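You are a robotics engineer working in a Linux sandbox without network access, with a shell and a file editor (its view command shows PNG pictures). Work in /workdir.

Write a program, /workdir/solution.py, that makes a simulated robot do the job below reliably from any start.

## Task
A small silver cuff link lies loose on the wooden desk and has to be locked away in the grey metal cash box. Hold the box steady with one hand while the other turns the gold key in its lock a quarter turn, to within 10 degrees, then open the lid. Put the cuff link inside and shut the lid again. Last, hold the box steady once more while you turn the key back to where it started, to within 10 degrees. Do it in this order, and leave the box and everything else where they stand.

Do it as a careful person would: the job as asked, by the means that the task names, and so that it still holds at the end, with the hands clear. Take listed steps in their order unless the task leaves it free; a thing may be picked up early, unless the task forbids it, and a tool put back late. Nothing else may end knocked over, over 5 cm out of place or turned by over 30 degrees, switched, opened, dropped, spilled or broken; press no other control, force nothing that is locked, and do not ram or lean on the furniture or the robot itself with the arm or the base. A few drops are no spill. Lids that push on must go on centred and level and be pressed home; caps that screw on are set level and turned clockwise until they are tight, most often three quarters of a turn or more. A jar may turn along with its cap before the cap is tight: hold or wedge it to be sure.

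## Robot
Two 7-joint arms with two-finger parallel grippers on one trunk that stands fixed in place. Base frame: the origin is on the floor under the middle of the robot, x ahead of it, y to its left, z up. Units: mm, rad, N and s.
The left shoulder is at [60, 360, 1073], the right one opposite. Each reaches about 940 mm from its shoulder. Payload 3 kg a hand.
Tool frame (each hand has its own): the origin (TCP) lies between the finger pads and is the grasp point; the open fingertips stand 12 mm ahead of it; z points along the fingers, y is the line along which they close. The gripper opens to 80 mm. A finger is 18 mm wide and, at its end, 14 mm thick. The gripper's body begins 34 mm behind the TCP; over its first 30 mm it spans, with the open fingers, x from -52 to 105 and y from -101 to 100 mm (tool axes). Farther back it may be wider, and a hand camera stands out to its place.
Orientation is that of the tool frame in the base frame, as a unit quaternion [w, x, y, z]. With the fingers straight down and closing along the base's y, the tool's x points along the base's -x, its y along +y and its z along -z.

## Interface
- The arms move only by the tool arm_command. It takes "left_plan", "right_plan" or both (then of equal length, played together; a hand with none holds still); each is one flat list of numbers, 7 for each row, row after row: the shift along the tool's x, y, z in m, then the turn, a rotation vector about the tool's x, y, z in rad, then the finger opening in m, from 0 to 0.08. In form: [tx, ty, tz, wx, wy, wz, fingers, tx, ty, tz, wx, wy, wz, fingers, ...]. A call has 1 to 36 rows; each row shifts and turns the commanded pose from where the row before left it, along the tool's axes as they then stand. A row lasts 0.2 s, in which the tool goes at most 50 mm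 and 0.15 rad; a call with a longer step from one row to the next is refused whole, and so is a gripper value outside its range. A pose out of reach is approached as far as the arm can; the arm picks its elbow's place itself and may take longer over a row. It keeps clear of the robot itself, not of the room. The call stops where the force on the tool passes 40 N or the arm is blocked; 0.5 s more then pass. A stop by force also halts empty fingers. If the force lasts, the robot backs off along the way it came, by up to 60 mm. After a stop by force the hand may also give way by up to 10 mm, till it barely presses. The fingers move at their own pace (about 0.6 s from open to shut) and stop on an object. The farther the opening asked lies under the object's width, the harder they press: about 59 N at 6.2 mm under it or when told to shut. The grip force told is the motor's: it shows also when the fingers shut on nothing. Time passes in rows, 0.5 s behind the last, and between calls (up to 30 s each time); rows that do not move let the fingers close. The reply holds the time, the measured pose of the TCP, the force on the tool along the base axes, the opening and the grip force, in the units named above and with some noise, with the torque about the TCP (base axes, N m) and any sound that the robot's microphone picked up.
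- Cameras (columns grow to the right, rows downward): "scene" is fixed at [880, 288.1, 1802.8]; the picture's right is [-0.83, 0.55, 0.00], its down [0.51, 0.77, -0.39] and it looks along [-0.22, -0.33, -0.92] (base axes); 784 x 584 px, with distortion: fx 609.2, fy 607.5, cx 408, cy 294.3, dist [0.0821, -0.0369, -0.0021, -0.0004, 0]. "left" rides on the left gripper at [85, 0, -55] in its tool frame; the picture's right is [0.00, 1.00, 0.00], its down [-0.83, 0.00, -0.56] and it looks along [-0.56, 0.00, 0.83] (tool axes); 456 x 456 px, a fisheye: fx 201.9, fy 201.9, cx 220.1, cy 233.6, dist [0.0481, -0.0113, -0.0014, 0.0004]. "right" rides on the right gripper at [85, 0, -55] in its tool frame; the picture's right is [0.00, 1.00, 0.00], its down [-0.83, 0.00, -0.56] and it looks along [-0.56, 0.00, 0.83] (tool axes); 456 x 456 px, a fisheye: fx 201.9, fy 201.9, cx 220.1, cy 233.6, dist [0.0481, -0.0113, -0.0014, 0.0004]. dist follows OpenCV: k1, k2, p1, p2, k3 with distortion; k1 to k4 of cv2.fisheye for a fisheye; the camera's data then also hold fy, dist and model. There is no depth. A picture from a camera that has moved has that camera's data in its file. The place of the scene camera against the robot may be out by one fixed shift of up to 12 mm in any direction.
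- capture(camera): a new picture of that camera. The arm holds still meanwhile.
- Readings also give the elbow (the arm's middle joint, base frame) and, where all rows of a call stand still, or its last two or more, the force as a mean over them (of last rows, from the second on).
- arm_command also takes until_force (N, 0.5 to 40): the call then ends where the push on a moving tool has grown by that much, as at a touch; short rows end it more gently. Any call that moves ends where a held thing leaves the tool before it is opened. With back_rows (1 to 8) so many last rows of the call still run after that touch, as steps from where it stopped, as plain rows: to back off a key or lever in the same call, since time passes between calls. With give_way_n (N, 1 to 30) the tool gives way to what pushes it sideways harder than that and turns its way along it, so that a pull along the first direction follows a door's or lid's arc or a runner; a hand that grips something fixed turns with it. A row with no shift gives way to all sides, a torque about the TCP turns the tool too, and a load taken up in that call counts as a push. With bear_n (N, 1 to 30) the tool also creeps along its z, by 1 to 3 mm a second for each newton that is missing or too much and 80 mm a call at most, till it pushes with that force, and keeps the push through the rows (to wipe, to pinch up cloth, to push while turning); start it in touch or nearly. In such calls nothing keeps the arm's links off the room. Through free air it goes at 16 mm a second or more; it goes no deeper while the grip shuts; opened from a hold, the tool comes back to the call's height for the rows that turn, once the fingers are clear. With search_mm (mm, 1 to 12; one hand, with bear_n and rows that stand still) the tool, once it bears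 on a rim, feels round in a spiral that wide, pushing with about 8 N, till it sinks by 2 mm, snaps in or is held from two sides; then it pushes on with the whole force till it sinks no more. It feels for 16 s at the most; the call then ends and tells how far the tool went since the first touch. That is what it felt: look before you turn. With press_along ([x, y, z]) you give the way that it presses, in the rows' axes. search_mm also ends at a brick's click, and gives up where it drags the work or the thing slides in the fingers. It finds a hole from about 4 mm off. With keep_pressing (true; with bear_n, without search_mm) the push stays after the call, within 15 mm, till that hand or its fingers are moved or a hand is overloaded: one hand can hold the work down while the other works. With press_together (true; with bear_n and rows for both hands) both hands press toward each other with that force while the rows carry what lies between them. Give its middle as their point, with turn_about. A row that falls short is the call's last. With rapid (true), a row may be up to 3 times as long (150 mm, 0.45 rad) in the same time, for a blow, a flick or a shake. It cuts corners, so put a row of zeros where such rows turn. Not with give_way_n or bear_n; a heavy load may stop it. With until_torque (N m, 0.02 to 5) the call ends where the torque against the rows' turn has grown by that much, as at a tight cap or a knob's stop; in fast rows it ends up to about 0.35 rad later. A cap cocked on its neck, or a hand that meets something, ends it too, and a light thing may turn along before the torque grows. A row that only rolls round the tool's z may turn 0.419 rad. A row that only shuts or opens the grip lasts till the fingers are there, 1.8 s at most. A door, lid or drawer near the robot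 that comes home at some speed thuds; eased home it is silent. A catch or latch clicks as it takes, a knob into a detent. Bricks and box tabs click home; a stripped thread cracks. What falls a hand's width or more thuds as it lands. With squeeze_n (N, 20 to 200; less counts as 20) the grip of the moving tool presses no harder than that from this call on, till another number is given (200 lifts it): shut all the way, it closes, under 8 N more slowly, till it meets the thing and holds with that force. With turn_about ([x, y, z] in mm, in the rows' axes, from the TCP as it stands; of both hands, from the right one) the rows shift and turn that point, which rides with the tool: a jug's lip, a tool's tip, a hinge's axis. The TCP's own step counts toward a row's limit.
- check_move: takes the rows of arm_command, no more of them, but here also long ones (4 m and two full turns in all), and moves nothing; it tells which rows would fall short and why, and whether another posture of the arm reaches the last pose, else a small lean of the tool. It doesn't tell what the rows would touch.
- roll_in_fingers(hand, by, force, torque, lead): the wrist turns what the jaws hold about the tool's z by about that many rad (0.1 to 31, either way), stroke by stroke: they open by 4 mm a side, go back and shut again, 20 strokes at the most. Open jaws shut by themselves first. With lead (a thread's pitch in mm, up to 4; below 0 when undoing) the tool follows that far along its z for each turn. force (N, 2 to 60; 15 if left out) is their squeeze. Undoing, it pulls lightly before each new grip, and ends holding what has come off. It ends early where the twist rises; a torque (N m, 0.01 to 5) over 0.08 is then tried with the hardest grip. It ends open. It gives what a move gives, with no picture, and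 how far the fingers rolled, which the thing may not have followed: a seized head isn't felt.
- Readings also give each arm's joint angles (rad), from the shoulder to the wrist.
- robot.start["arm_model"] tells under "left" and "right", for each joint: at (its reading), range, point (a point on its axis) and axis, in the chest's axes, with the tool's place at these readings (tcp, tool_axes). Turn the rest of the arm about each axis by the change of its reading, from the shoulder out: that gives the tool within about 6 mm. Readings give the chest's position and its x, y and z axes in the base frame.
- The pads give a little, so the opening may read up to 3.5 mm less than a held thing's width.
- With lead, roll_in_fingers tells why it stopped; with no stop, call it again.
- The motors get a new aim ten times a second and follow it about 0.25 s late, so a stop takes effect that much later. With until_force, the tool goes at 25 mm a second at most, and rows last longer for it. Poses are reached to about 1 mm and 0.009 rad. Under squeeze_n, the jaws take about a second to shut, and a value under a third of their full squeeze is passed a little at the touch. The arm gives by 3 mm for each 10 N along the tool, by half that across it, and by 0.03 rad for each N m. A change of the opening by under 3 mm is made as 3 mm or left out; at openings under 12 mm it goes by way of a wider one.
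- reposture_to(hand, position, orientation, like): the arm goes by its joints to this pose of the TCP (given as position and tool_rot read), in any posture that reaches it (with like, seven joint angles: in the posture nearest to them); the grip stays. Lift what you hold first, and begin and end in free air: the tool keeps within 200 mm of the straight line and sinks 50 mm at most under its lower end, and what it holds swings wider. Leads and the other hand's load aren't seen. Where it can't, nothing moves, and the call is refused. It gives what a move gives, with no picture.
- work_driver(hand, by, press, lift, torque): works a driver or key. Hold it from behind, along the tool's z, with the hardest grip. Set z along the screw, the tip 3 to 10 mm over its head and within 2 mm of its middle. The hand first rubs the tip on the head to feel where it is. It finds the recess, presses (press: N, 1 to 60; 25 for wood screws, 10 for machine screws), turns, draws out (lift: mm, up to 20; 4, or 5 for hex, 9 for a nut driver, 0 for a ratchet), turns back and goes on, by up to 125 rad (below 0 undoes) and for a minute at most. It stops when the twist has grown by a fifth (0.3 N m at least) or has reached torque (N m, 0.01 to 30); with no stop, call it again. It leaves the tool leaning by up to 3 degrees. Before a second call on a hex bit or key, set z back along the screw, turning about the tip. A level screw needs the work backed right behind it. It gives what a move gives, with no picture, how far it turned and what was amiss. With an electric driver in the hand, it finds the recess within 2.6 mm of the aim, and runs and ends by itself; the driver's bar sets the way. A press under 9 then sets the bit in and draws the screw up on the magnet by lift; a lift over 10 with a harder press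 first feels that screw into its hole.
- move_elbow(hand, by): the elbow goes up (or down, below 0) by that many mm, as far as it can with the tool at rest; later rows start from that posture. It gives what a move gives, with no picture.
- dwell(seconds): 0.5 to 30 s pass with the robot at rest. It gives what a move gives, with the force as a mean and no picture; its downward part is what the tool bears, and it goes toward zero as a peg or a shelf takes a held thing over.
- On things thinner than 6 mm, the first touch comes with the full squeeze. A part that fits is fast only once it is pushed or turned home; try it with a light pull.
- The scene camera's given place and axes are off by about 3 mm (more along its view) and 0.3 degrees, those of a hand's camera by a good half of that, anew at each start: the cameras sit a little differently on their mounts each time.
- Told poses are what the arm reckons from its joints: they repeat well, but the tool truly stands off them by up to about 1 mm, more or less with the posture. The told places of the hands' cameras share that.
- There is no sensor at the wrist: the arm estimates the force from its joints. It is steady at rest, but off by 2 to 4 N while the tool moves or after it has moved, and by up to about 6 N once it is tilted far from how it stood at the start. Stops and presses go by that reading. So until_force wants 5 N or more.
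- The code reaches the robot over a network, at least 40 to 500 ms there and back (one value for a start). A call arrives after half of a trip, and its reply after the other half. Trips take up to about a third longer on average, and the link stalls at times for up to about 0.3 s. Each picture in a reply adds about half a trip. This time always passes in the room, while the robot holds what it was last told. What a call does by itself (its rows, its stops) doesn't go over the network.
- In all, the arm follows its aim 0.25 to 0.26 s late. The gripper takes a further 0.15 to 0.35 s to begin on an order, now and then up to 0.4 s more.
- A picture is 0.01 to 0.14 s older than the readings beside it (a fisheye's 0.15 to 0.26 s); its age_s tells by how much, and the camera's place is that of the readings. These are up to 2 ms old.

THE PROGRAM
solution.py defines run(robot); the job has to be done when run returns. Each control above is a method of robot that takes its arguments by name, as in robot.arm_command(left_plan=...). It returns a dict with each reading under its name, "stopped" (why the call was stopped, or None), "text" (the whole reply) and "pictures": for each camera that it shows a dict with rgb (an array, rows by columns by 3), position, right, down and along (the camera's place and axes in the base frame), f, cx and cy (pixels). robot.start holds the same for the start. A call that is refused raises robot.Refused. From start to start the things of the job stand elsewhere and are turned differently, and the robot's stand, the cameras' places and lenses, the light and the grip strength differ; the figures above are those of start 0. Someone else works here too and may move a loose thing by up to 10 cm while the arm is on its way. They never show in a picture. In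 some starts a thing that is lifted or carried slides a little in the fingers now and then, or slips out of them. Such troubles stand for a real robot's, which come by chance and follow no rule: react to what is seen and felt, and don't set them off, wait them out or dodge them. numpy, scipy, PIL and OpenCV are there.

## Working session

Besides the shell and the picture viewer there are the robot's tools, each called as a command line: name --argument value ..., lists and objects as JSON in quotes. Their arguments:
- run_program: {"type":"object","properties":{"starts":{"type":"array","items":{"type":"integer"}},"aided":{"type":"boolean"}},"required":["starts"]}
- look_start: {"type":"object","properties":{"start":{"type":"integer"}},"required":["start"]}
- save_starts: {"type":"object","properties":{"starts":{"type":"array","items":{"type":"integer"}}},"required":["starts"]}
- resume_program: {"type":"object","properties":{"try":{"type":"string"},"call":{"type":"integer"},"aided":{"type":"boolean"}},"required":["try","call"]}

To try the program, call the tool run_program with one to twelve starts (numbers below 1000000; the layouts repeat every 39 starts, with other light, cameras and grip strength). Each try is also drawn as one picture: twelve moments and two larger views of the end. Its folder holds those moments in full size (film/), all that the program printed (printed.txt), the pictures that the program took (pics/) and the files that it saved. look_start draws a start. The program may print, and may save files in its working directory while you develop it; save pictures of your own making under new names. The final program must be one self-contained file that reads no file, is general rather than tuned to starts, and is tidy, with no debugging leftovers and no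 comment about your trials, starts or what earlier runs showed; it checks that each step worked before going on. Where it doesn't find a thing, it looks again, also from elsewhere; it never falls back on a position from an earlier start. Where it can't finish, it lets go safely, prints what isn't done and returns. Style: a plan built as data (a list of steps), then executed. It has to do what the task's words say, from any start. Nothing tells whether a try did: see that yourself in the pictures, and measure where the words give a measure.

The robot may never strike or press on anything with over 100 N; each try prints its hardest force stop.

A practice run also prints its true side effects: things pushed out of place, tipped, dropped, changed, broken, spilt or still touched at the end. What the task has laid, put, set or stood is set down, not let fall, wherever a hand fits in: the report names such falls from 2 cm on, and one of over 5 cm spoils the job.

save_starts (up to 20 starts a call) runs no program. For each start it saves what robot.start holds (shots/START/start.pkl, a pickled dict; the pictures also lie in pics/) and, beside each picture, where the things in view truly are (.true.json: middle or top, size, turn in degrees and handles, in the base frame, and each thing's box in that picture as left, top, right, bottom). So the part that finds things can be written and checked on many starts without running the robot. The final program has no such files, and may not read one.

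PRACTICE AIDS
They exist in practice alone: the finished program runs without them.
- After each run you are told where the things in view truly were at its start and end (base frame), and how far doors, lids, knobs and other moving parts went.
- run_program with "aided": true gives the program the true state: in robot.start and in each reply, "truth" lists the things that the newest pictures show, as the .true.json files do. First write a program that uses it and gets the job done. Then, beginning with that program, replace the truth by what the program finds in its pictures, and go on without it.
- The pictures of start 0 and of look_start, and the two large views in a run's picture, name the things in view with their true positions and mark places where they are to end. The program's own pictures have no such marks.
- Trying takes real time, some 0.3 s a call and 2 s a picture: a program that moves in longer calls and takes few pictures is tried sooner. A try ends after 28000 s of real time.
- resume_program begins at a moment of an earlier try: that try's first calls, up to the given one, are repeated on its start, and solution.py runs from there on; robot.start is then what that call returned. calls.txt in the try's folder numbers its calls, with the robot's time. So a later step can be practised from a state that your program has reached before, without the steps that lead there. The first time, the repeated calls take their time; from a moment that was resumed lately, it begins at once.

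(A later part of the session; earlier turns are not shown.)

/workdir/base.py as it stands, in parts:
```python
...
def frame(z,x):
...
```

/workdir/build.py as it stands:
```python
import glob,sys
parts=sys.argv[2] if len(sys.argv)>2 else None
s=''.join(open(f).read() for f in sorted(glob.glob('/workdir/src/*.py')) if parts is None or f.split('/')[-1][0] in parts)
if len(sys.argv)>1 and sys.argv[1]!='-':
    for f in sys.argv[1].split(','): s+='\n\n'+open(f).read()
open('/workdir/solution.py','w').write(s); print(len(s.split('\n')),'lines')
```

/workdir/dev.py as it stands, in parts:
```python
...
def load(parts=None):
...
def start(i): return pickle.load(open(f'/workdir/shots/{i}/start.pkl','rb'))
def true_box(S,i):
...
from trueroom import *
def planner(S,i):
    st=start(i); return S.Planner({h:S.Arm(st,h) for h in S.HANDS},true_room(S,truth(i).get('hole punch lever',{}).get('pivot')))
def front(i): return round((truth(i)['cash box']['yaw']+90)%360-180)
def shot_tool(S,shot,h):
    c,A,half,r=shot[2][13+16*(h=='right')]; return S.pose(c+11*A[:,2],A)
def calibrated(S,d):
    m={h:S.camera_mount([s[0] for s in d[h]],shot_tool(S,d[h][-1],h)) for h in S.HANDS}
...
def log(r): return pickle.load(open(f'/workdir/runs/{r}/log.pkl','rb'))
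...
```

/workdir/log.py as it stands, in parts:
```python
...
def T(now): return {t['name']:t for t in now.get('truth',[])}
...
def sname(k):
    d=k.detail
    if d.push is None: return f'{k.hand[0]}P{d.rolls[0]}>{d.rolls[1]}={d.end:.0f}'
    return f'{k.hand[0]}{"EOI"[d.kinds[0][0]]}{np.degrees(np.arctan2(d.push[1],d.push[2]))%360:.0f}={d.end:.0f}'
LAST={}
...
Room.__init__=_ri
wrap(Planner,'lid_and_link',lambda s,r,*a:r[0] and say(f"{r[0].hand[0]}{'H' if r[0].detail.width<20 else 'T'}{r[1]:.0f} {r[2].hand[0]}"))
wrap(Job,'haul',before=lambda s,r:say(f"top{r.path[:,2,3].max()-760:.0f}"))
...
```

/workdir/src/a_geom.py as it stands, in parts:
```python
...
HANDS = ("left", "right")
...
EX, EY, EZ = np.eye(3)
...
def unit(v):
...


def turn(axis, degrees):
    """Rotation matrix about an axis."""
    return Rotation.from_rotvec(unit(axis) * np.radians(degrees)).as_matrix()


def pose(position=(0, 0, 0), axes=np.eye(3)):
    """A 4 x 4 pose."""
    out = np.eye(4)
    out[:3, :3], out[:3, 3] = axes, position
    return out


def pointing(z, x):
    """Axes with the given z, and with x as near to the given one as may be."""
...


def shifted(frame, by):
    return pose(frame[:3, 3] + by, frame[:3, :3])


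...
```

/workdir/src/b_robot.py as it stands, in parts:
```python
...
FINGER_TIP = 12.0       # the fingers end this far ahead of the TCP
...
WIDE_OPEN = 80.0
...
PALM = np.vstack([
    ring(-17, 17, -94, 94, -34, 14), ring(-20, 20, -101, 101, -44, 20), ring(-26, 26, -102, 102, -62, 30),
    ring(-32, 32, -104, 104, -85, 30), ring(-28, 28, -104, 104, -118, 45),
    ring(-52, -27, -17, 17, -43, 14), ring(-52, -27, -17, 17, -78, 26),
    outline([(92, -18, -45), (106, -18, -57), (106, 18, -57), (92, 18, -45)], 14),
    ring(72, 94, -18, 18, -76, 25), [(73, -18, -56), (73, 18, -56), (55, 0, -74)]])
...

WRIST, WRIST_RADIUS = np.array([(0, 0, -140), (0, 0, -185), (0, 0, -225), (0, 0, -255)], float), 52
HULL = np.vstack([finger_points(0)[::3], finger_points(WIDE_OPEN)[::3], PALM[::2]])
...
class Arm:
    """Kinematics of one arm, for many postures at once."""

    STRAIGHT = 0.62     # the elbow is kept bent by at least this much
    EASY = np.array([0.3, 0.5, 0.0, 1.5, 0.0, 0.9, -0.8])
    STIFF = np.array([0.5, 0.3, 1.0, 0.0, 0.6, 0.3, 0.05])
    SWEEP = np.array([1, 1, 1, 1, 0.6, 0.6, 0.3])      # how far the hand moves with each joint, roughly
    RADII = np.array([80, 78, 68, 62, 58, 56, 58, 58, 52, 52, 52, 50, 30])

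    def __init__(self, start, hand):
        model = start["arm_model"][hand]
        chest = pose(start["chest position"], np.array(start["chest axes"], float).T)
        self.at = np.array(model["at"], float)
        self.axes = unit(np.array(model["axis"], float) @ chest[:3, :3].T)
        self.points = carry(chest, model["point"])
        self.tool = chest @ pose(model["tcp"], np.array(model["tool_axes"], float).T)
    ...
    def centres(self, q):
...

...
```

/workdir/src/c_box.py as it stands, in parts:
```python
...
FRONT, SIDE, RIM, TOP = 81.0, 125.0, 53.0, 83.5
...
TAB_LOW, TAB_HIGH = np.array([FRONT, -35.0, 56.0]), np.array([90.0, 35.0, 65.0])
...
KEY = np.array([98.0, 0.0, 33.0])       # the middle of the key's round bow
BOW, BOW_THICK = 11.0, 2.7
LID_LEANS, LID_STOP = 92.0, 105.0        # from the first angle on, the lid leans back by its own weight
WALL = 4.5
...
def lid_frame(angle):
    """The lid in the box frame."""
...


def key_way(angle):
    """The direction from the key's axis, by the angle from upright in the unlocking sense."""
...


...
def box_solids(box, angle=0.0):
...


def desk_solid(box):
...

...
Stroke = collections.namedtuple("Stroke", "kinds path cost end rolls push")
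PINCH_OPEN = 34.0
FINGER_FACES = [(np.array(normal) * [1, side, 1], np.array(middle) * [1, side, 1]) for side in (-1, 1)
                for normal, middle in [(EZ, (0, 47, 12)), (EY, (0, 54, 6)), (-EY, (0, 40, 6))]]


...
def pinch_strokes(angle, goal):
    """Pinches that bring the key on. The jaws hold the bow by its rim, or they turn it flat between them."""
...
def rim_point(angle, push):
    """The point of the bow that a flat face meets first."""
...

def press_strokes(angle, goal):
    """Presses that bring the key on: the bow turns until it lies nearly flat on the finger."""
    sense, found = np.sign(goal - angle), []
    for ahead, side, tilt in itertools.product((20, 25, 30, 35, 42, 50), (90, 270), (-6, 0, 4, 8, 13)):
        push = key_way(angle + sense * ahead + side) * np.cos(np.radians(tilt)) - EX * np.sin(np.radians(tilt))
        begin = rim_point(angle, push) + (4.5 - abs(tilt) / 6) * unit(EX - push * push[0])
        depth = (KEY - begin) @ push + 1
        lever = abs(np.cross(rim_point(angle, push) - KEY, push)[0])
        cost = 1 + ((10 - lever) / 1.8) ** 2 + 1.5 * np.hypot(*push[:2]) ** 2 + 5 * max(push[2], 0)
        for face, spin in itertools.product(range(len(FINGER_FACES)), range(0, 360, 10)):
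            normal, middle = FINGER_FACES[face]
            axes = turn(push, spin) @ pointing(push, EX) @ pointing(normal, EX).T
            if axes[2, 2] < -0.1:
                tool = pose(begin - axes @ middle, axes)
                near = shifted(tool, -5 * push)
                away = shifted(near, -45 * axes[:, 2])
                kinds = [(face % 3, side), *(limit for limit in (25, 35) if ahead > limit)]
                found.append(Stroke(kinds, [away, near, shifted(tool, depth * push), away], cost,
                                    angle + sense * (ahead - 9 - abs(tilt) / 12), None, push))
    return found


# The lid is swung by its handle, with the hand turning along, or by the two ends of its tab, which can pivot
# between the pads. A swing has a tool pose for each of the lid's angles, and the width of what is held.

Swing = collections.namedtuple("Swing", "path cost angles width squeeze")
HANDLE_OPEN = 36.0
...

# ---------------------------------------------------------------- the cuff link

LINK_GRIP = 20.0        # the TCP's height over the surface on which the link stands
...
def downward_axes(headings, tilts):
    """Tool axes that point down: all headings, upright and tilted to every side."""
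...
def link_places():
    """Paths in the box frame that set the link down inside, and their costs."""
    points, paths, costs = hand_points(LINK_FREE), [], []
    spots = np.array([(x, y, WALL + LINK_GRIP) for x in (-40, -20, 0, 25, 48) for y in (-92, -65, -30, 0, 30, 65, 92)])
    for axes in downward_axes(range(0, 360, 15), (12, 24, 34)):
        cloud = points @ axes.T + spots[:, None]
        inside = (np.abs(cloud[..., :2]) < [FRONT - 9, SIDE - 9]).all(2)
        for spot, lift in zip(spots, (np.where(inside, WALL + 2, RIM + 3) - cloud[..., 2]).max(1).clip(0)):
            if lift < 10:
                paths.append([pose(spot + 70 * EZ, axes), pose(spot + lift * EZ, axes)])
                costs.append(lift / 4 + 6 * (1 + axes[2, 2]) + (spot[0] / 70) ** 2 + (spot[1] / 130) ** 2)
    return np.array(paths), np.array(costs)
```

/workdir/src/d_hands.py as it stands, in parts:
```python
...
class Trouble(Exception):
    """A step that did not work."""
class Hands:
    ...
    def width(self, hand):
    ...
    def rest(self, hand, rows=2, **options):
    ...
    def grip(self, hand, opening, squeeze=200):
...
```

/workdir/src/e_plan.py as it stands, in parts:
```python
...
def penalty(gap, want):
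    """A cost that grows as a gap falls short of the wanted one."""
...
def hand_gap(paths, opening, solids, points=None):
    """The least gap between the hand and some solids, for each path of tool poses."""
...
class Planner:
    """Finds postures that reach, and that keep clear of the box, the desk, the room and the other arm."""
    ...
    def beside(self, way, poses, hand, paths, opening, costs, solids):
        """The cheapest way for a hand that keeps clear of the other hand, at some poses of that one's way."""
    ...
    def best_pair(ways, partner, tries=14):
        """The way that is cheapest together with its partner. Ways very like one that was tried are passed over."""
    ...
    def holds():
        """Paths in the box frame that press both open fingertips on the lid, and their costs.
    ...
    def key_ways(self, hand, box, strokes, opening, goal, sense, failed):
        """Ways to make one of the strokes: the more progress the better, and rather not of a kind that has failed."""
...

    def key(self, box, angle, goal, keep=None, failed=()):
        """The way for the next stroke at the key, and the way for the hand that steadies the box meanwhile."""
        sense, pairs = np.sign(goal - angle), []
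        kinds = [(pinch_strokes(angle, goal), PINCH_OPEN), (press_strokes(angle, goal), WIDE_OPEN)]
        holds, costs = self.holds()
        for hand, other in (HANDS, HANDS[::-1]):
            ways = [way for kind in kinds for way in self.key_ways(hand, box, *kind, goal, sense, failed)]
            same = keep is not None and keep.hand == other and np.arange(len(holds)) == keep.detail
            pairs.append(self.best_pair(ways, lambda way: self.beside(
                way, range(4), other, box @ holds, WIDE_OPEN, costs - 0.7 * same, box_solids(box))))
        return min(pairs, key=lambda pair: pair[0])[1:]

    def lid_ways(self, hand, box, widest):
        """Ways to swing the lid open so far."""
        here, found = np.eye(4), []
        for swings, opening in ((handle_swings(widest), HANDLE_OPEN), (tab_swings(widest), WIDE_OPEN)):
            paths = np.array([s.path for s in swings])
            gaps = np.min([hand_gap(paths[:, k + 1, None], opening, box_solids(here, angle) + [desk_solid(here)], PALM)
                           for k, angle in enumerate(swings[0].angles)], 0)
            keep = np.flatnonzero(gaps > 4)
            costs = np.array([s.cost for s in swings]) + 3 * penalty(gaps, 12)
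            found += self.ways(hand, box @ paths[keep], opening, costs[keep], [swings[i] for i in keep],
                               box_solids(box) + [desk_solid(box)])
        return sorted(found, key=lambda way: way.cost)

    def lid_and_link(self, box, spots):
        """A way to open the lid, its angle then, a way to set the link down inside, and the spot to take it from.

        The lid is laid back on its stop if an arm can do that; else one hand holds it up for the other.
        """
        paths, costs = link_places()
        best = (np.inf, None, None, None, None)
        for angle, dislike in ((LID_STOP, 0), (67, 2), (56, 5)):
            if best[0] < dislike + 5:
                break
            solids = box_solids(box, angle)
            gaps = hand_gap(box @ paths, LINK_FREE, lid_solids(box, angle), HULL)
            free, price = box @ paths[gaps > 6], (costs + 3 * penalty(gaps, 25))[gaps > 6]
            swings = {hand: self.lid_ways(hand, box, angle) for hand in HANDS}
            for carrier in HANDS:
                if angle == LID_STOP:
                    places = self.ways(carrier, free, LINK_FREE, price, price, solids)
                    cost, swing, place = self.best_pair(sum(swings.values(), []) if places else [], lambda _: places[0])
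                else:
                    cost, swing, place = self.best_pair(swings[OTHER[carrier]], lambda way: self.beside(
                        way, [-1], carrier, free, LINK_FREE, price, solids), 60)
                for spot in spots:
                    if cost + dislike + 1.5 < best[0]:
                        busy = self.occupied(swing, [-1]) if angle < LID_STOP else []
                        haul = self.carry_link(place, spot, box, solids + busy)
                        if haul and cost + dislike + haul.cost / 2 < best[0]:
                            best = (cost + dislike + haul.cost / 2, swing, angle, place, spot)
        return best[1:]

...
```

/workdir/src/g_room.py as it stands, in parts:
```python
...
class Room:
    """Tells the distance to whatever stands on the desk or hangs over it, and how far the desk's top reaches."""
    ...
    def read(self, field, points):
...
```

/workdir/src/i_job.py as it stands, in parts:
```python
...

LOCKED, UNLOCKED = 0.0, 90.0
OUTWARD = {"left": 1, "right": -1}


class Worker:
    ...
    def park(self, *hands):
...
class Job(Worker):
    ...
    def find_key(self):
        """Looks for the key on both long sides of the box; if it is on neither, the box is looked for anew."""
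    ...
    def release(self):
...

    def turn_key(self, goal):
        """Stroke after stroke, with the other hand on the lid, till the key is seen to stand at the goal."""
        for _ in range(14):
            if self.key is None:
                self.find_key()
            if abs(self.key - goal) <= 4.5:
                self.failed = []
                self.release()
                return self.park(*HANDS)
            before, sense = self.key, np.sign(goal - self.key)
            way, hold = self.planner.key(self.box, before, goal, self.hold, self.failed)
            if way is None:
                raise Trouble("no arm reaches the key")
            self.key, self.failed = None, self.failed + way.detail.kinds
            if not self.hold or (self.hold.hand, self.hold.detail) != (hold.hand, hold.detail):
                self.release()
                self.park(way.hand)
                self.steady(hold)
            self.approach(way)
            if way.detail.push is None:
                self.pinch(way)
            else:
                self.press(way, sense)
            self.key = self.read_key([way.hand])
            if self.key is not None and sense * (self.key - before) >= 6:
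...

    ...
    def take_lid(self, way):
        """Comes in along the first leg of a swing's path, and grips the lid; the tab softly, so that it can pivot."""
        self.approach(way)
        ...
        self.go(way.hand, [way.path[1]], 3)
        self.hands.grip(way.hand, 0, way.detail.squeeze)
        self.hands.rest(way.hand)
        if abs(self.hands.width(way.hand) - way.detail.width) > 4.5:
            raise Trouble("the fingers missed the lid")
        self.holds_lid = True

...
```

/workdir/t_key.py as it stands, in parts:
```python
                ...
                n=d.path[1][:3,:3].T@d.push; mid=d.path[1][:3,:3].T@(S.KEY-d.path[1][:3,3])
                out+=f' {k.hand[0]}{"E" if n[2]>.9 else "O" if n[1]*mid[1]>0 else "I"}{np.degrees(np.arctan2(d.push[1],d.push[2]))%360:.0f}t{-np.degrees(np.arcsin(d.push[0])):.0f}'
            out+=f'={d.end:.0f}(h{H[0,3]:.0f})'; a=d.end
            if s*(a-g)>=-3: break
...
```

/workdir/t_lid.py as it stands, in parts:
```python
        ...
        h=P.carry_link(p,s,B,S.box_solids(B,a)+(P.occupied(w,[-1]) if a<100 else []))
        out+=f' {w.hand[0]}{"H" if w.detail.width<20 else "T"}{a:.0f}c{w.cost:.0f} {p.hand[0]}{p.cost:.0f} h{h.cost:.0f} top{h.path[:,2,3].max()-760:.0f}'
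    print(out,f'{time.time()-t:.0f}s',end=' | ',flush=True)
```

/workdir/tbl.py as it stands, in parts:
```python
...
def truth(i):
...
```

```bash
cd /workdir; python3 - <<'E'
p='src/a_geom.py'; s=open(p).read()
s=s.replace('''    """Rotation matrix about an axis."""
    return Rotation.from_rotvec(unit(axis) * np.radians(degrees)).as_matrix()
''','''    """Rotation matrix about an axis, or several for several angles."""
    return Rotation.from_rotvec(np.multiply.outer(np.radians(degrees), unit(axis))).as_matrix()
''')
s=s.replace('''    """A 4 x 4 pose."""
    out = np.eye(4)
    out[:3, :3], out[:3, 3] = axes, position
    return out
''','''    """A 4 x 4 pose, or an array of them."""
    out = np.zeros((*np.broadcast_shapes(np.shape(position)[:-1], axes.shape[:-2]), 4, 4))
    out[..., :3, :3], out[..., :3, 3], out[..., 3, 3] = axes, position, 1
    return out
''')
s=s.replace("return pose(frame[:3, 3] + by, frame[:3, :3])","return pose(frame[..., :3, 3] + by, frame[..., :3, :3])")
open(p,'w').write(s)
p='src/c_box.py'; s=open(p).read()
s=s.replace('''FINGER_FACES = [(np.array(normal) * [1, side, 1], np.array(middle) * [1, side, 1]) for side in (-1, 1)
                for normal, middle in [(EZ, (0, 47, 12)), (EY, (0, 54, 6)), (-EY, (0, 40, 6))]]
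''','''FINGER_FACES = [("end", EZ, (0, 47, 12)), ("back", EY, (0, 54, 6)), ("pad", -EY, (0, 40, 6)),
                ("flank", EX, (9, 47, 6)), ("flank", -EX, (-9, 47, 6))]       # name, normal and middle
''')
a=s.index('def press_strokes('); b=s.index('# The lid is swung')
s=s[:a]+'''def press_strokes(angle, goal, thorough):
    """Presses that bring the key on: the bow turns until it lies nearly flat on the finger.

    The thorough choice has finer steps, and also presses that turn only an easy key.
    """
    sense, found = np.sign(goal - angle), []
    aheads = (15, *range(18, 61, 3)) if thorough else (20, 25, 30, 35, 42, 50)
    tilts = (-16, -8, 0, 6, 13, 20, 28) if thorough else (-6, 0, 4, 8, 13)
    for ahead, side, tilt in itertools.product(aheads, (90, 270), tilts):
        push = key_way(angle + sense * ahead + side) * np.cos(np.radians(tilt)) - EX * np.sin(np.radians(tilt))
        begin = rim_point(angle, push) + max(4.5 - abs(tilt) / 6, 2) * unit(EX - push * push[0])
        lever = abs(np.cross(rim_point(angle, push) - KEY, push)[0])
        cost = 1 + ((10 - lever) / 1.8) ** 2 + 1.5 * np.hypot(*push[:2]) ** 2 + 5 * max(push[2], 0)
        spins = turn(push, np.arange(0, 360, 5 if thorough else 10)) @ pointing(push, EX)
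        for (face, normal, middle), mirror in itertools.product(FINGER_FACES[:5 if thorough else 3], (1, -1)):
            axes = spins @ pointing(normal * [1, mirror, 1], np.roll(normal, 1)).T
            axes = axes[axes[:, 2, 2] < -0.1]
            touch = pose(begin - axes @ np.multiply(middle, [1, mirror, 1]), axes)
            near, pressed = shifted(touch, -5 * push), shifted(touch, ((KEY - begin) @ push + 1) * push)
            away = near @ pose(-45 * EZ)
            kinds = [(face, side), *(limit for limit in (25, 35, 50) if ahead > limit)]
            found += [Stroke(kinds, path, cost, angle + sense * (ahead - 9 - abs(tilt) / 12), None, push)
                      for path in np.stack([away, near, pressed, away], 1)]
    return found


'''+s[b:]
s=s.replace('''# between the pads. A swing has a tool pose for each of the lid's angles, and the width of what is held.''','''# between the pads. Short of where it would tip back, it can also rest by its tab on one fingertip.
# A swing has a tool pose for each of the lid's angles and, for a grip, the width of what is held and the squeeze.''')
s=s.replace('''# ---------------------------------------------------------------- the cuff link
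''','''def hook_swings(widest):
    """The lower finger of the open hand reaches under the tab, beside the key, as far as the lid's front."""
    angles, found = np.linspace(-1.5, widest, 9), []
    for side, first, last, slant, flip in itertools.product(
            (-1, 1), (18, 28, 40), (-45, -25, -5, 15), range(-45, 46, 15), (-1, 1)):
        path = []
        for angle in angles:
            pitch, aside = (np.interp(angle, (6, widest), ends) for ends in ((first, last), (slant / 2, slant)))
            axes = turn(-EY, pitch) @ turn(EZ, aside) @ pointing(-EX, flip * EY)
            pad = np.array([(x, -np.sign(axes[2, 1]) * WIDE_OPEN / 2, FINGER_TIP) for x in (-9, 9)]) @ axes.T
            under = np.array([FRONT + 1, 22 * side, TAB_LOW[2] - 8 * np.tan(np.radians(max(pitch, 0)))])
            path.append(lid_frame(angle) @ pose(under - (pad[:, 0].min(), pad[:, 1].mean(), pad[:, 2].min()), axes))
        cost = 3 + (slant / 40) ** 2 + ((first - 25) / 30) ** 2 + (last / 45) ** 2
        found.append(Swing([path[0] @ pose(-45 * EZ), *path, path[-1]], cost, angles, None, None))
    return found


# ---------------------------------------------------------------- the cuff link
''')
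s=s.replace('''LID_LEANS, LID_STOP = 92.0, 105.0        # from the first angle on, the lid leans back by its own weight''','''LID_FALLS, LID_LEANS, LID_STOP = 70.0, 92.0, 105.0      # by its weight it falls shut, or leans back on its stop''')
a=s.index('    spots = np.array([(x, y, WALL + LINK_GRIP)'); b=s.index('        cloud = points @ axes.T + spots')
s=s[:a]+'''    spots = np.array([(x, y, WALL + LINK_GRIP) for x in (-40, -20, 0, 25, 48, 58) for y in (-92, -65, -30, 0, 30, 65, 92)])
    for axes in downward_axes(range(0, 360, 15), (12, 24, 34, 45)):
'''+s[b:]
s=s.replace("if lift < 10:","if lift < 17:").replace("costs.append(lift / 4 + 6","costs.append((lift / 7) ** 2 + lift / 6 + 6")
open(p,'w').write(s)

p='src/e_plan.py'; s=open(p).read()
a=s.index('    def key(self'); b=s.index('    def lid_and_link(')
s=s[:a]+'''    def key(self, box, angle, goal, keep=None, failed=()):
        """The way for the next stroke at the key, and the way for the hand that steadies the box meanwhile."""
        sense, (holds, costs), best = np.sign(goal - angle), self.holds(), (np.inf, None, None)
        for thorough in (False, True):
            kinds = [(press_strokes(angle, goal, thorough), WIDE_OPEN), (pinch_strokes(angle, goal), PINCH_OPEN)]
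            for hand, other in (HANDS, HANDS[::-1]):
                ways = [way for kind in kinds for way in self.key_ways(hand, box, *kind, goal, sense, failed)]
                same = keep is not None and keep.hand == other and np.arange(len(holds)) == keep.detail
                pair = self.best_pair(ways, lambda way: self.beside(
                    way, range(4), other, box @ holds, WIDE_OPEN, costs - 0.7 * same, box_solids(box)))
                best = min(best, pair, key=lambda pair: pair[0])
            if best[1] and best[1].detail.cost < 3.5 and not failed:
                break
        return best[1:]

    def lid_ways(self, hand, box, widest):
        """Ways to swing the lid open so far."""
        here, found = np.eye(4), []
        kinds = [(handle_swings, HANDLE_OPEN), (tab_swings, WIDE_OPEN), (hook_swings, WIDE_OPEN)]
        for kind, opening in kinds[:3 if widest < LID_FALLS else 2]:
            swings = kind(widest)
            paths = np.array([s.path for s in swings])
            gaps = np.min([hand_gap(paths[:, k + 1, None], opening, box_solids(here, angle) + [desk_solid(here)], PALM)
                           for k, angle in enumerate(swings[0].angles)], 0)
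            keep = np.flatnonzero(gaps > 4)
            costs = np.array([s.cost for s in swings]) + 3 * penalty(gaps, 12)
            found += self.ways(hand, box @ paths[keep], opening, costs[keep], [swings[i] for i in keep],
                               box_solids(box) + [desk_solid(box)])
        return sorted(found, key=lambda way: way.cost)

'''+s[b:]
s=s.replace("((LID_STOP, 0), (67, 2), (56, 5))","((LID_STOP, 0), (82, 1.5), (69, 2), (57, 5))")
open(p,'w').write(s)
p='src/i_job.py'; s=open(p).read()
s=s.replace('''        self.hands.grip(way.hand, 0, way.detail.squeeze)
        self.hands.rest(way.hand)
        if abs(self.hands.width(way.hand) - way.detail.width) > 4.5:
            raise Trouble("the fingers missed the lid")
''','''        if way.detail.width:
            self.hands.grip(way.hand, 0, way.detail.squeeze)
            self.hands.rest(way.hand)
            if abs(self.hands.width(way.hand) - way.detail.width) > 4.5:
                raise Trouble("the fingers missed the lid")
''').replace("and grips the lid; the tab softly, so that it can pivot.","and takes hold of the lid.")
open(p,'w').write(s)
p='log.py'; s=open(p).read()
s=s.replace('''{'H' if r[0].detail.width<20 else 'T'}''','''{ {8:'H',70:'T',None:'K'}[r[0].detail.width]}''').replace('''{"EOI"[d.kinds[0][0]]}''','''{d.kinds[0][0][0].upper()}''')
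open(p,'w').write(s)
p='t_lid.py'; s=open(p).read()
s=s.replace('''{"H" if w.detail.width<20 else "T"}''','''{ {8:"H",70:"T",None:"K"}[w.detail.width]}''').replace("top{h.path","lift{p.path[1,2,3]-784.5:.0f} top{h.path")
open(p,'w').write(s)
p='t_key.py'; s=open(p).read()
s=s.replace('''{"E" if n[2]>.9 else "O" if n[1]*mid[1]>0 else "I"}''','''{d.kinds[0][0][0].upper()}''').replace("(h{H[0,3]:.0f})","")
open(p,'w').write(s)
E
sed -i 's/STRAIGHT = 0.62 /STRAIGHT = 0.55 /' src/b_robot.py
(python3 t_key.py 3 14 16 5 33 > v/k1.txt 2>&1 &) ; python3 t_lid.py 2 19 26 14 16 9 18; echo; cat v/k1.txt; tail -2 v/key_hard.txt
```

```text
2 f-178 lK69c6 r3 h12 lift7 top94 17s | 19 f162 rK69c4 l4 h2 lift7 top94 15s | 26 f135 rK69c7 l5 h3 lift7 top94 12s | 14 f68 moved 10s | 16 f20 lH105c0 l0 h3 lift0 top94 5s | 9 f-131 moved lH57c2 r4 h8 lift7 top174 27s | 18 f108 rH105c3 r2 h3 lift1 top94 5s | 
 3 x809 f -71 || rE132t8=32 rE142t8=43 rE175t4=75 rB216t-0=117 || rE145t8=65 rE135t8=54 NONE 29s
14 x866 f  68 || lP108t6=8 lB148t8=49 lB159t4=60 lE195t13=94 || lP321t-0=60 lB282t-0=21 lE249t13=-11 21s
37 x831 f -87 || rE125t8=25(h-25) rE145t4=46(h-25) NONE || rE145t8=65(h-25) rE135t8=54(h-25) rE124t8=44(h-25) rO109t-0=28(h25) NONE 14s
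38 x796 f -94 || rE120t13=20(h25) rE152t13=52(h0) rE167t8=67(h25) rE187t8=88(h25) || rE160t8=80(h25) rE135t13=55(h25) rP-5>-20l35i=40(h25) rP-5>-5l35i=-5(h25) 45s
```

```bash
cd /workdir; sleep 45; cat v/k1.txt | tail -3; cat > t_x.py <<'E'
from dev import *
S=load(); np.set_printoptions(suppress=True,precision=1); globals().update({k:v for k,v in S.__dict__.items() if k[0]!='_' and k not in('load','start','log')})
for i,a,g in ((3,54,0),(37,46,90),(37,28,0),(37,54,0)):
    P=planner(S,i); B=true_box(S,i); room=P.room; sense=np.sign(g-a)
    for nm,R in (('room',room),('none',lambda p:np.full(p.shape[:-1],1e3))):
        P.room=R; o=f'{i} {a}>{g} {nm}:'
        for kind in [(press_strokes(a,g,True),80),(pinch_strokes(a,g),34)]:
            w=P.key_ways('right',B,*kind,g,sense,()); o+=f' n{len(w)}'
            if w:
                c=P.arms['right'].centres(w[0].postures[1:2])[0]; gap=room(c)-Arm.RADII
                o+=f' end{w[0].detail.end:.0f} {w[0].detail.kinds[0]} ball{gap.argmin()} {gap.min():.0f} {c[gap.argmin()]}'
                holds,costs=P.holds(); r=P.best_pair(w,lambda way:P.beside(way,range(4),'left',B@holds,80,costs,box_solids(B))); o+=f' pair{r[0]:.1f}'
        print(o,flush=True)
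    holds,costs=P.holds(); w=P.ways('left',B@holds,80,costs,costs,box_solids(B)); print('  holds',len(w))
E
python3 t_x.py
```

```text
16 x750 f  20 || lB135t-0=36 lB161t-0=62 lE182t4=83 lE188t6=88 || lB155t4=74 lB144t4=64 lP307t6=46 lB277t-0=16 lE251t8=-9 42s
 5 x741 f -25 || rE115t8=15 rE120t6=21 rE141t4=42 NONE || rE120t13=40 NONE 19s
33 x857 f  81 || lP30>30l30i=30 lB150t8=50 lB155t6=56 lE188t13=88 || lB145t-0=64 lP25>25l25i=25 lB275t-0=14 lE242t13=-18 16s
3 54>0 room: n0 n0
3 54>0 none: n250 end15 ('back', 90) ball11 -29 [ 824.6 -201.5 1044.5] pair11.4 n37 end34 rim ball11 -33 [ 830.8 -220.  1032.7] pair9.0
  holds 247
37 46>90 room: n0 n0
37 46>90 none: n250 end72 ('end', 90) ball11 -1 [ 760.7 -113.7 1062.5] pair9.3 n0
  holds 249
37 28>0 room: n0 n0
37 28>0 none: n250 end-5 ('pad', 270) ball11 -21 [ 757.4 -195.  1023.1] pair6.0 n70 end-10 flat ball11 -33 [ 801.3 -190.3 1024.2] pair1.6
  holds 249
37 54>0 room: n11 end30 ('back', 90) ball12 5 [ 735.  -230.1  827.3] pair12.8 n0
37 54>0 none: n249 end30 ('back', 90) ball12 5 [ 735.  -230.1  827.3] pair9.3 n100 end29 rim ball11 -14 [ 825.6 -228.2 1004.4] pair7.2
  holds 249
```

```bash
cd /workdir; cat > t_x.py <<'E'
from dev import *
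import cv2
S=load(); np.set_printoptions(suppress=True,precision=0)
print({i:(truth(i).get('hole punch lever',{}).get('pivot') or [0,0])[:2] for i in (1,3,4,6,12,13,31,37,38,5,21,23)})
ims=[]
for r in ('031_start4','031_start13','029_start6'):
    p=log(r)['points']; p=p[(p[:,0]>600)&(p[:,0]<1100)&(p[:,1]>-450)&(p[:,1]<-50)&(p[:,2]>790)&(p[:,2]<1290)]
    im=np.full((500,900,3),255,np.uint8)
    im[np.int32(1289-p[:,2]),np.int32(p[:,0]-600)]=0; im[np.int32(1289-p[:,2]),np.int32(p[:,1]+950)]=0
    for z in range(800,1290,100): im[1289-z]=(0,0,255)
    im[:,::100]=(255,0,0); ims.append(im[:330])
cv2.imwrite('v/x.png',np.vstack(ims))
E
python3 t_x.py
```

```text
{1: [724.0, -280.0], 3: [724.0, -280.0], 4: [724.0, -280.0], 6: [724.0, -230.0], 12: [724.0, -230.0], 13: [0, 0], 31: [724.0, -230.0], 37: [674.0, -230.0], 38: [724.0, -230.0], 5: [724.0, -280.0], 21: [724.0, -280.0], 23: [774.0, -280.0]}
```

View /workdir/v/x.png

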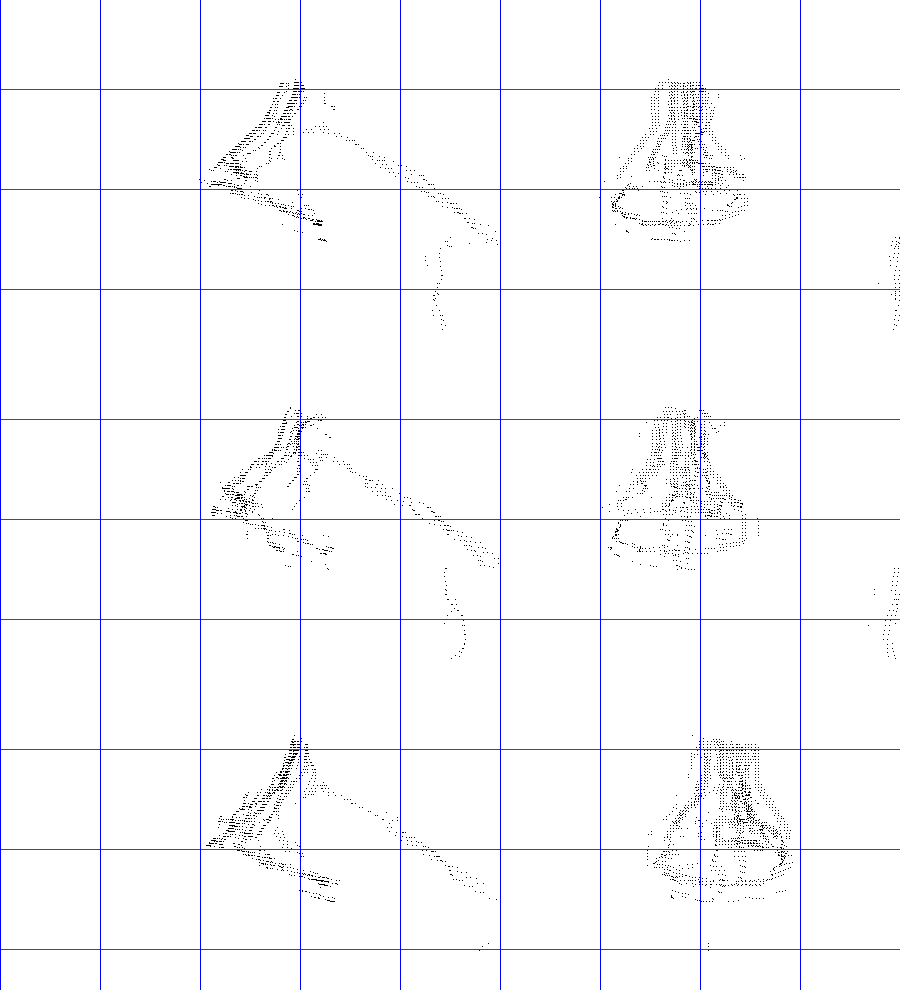

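```bash
cd /workdir; python3 - <<'E'
p='dev.py'; s=open(p).read()
s+='''
def planner(S,i):
    st=start(i); T=truth(i); pv=T.get('hole punch lever',{}).get('pivot') or [724,-280]
    p=log('031_start25')['points'] if i==25 else log('031_start4')['points']+[pv[0]-724,pv[1]+280,0]
    return S.Planner({h:S.Arm(st,h) for h in S.HANDS},S.Room(p.astype(float)))
'''
open(p,'w').write(s)
p='src/b_robot.py'; s=open(p).read()
s=s.replace("(0, 0, -225), (0, 0, -255)], float), 52","(0, 0, -220), (0, 0, -248)], float), 52").replace("58, 58, 52, 52, 52, 50, 30]","58, 58, 50, 50, 50, 46, 30]")
open(p,'w').write(s)
E
(python3 t_key.py 37 12 1 31 > v/k1.txt 2>&1 &) ; python3 t_key.py 3 38 6 23; sleep 20; cat v/k1.txt
```

```text
 3 x809 f -71 || rE120t13=20 rE145t8=45 rE170t8=71 rE181t4=81 rP-30>-15l35o=96 || rE147t6=66 rP-15>-25l35o=56 rP-15>-25l35o=46 rP-15>-25l35o=36 rP-20>-30l35o=26 rP-15>-15l35o=-15 43s
38 x796 f -94 || rP15>20l50i=20 rB135t-0=36 rE161t8=61 rE186t8=87 rP-20>-10l30o=97 || rP15>-10l40o=65 rP20>-5l45i=-5 40s
 6 x723 f -87 || rP15>25l40i=25 rB135t4=36 rE161t8=61 rE176t8=76 rE196t8=97 || rP25>-20l35o=45 rP0>-5l20o=-5 85s
23 x792 f -98 || rP25>25l35i=25 rE154t13=54 rE174t8=74 rE194t4=95 || rE160t8=80 rP20>-15l25i=45 rP0>-5l15i=-5 12s
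37 x831 f -87 || rB115t-0=16 rE131t8=31 rE146t8=47 rE172t4=72 rP-30>-20l35o=82 rP-30>-15l35o=97 || rE147t6=66 rP-5>-20l55i=52 rP-10>-20l55i=42 rP-15>-25l35o=32 rP-10>-10l60i=-10 33s
12 x841 f -94 || rB125t-0=26 rE151t13=51 rE176t13=76 rP-25>-5l40o=96 || rE150t13=70 rP0>-25l40o=45 rP-5>-25l40o=25 rP-10>-10l40o=-10 34s
 1 x775 f -83 || rP-5>10l35o=10 rB130t-0=31 rE156t8=56 rE181t8=82 rP-20>-5l35o=97 || rE160t8=80 rP10>-15l35o=55 rP10>-5l35o=-5 25s
31 x718 f -75 || rP10>10l40i=10 rB130t-0=31 rE156t8=56 rE181t8=82 rE197t8=97 || rE160t8=80 rP15>-10l40o=55 rP10>-5l40o=-5 71s
```

```bash
cd /workdir; python3 - <<'E'
p='src/i_job.py'; s=open(p).read()
a=s.index('    def turn_key(self'); b=s.index('            self.key, self.failed = None, self.failed + way.detail.kinds')
s=s[:a]+'''    def turn_key(self, goal):
        """Stroke after stroke, with the other hand on the lid, till the key is seen to stand at the goal."""
        for _ in range(14):
            if self.key is None:
                self.find_key()
            before, sense, way = self.key, np.sign(goal - self.key), None
            if abs(goal - before) > (KEY_NEAR if self.failed else KEY_THERE):
                way, hold = self.planner.key(self.box, before, goal, self.hold, self.failed)
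            if way is None:
                if abs(goal - before) > KEY_NEAR:
                    raise Trouble("no arm reaches the key")
                self.failed = []
                self.release()
                return self.park(*HANDS)
'''+s[b:]
s=s.replace("LOCKED, UNLOCKED = 0.0, 90.0\n","LOCKED, UNLOCKED = 0.0, 90.0\nKEY_THERE, KEY_NEAR = 4.5, 6.5      # degrees from its goal; the second does where the key will go no farther\n")
open(p,'w').write(s)
E
python3 build.py log.py; python3 -c "import solution"
```

```text
1731 lines
```

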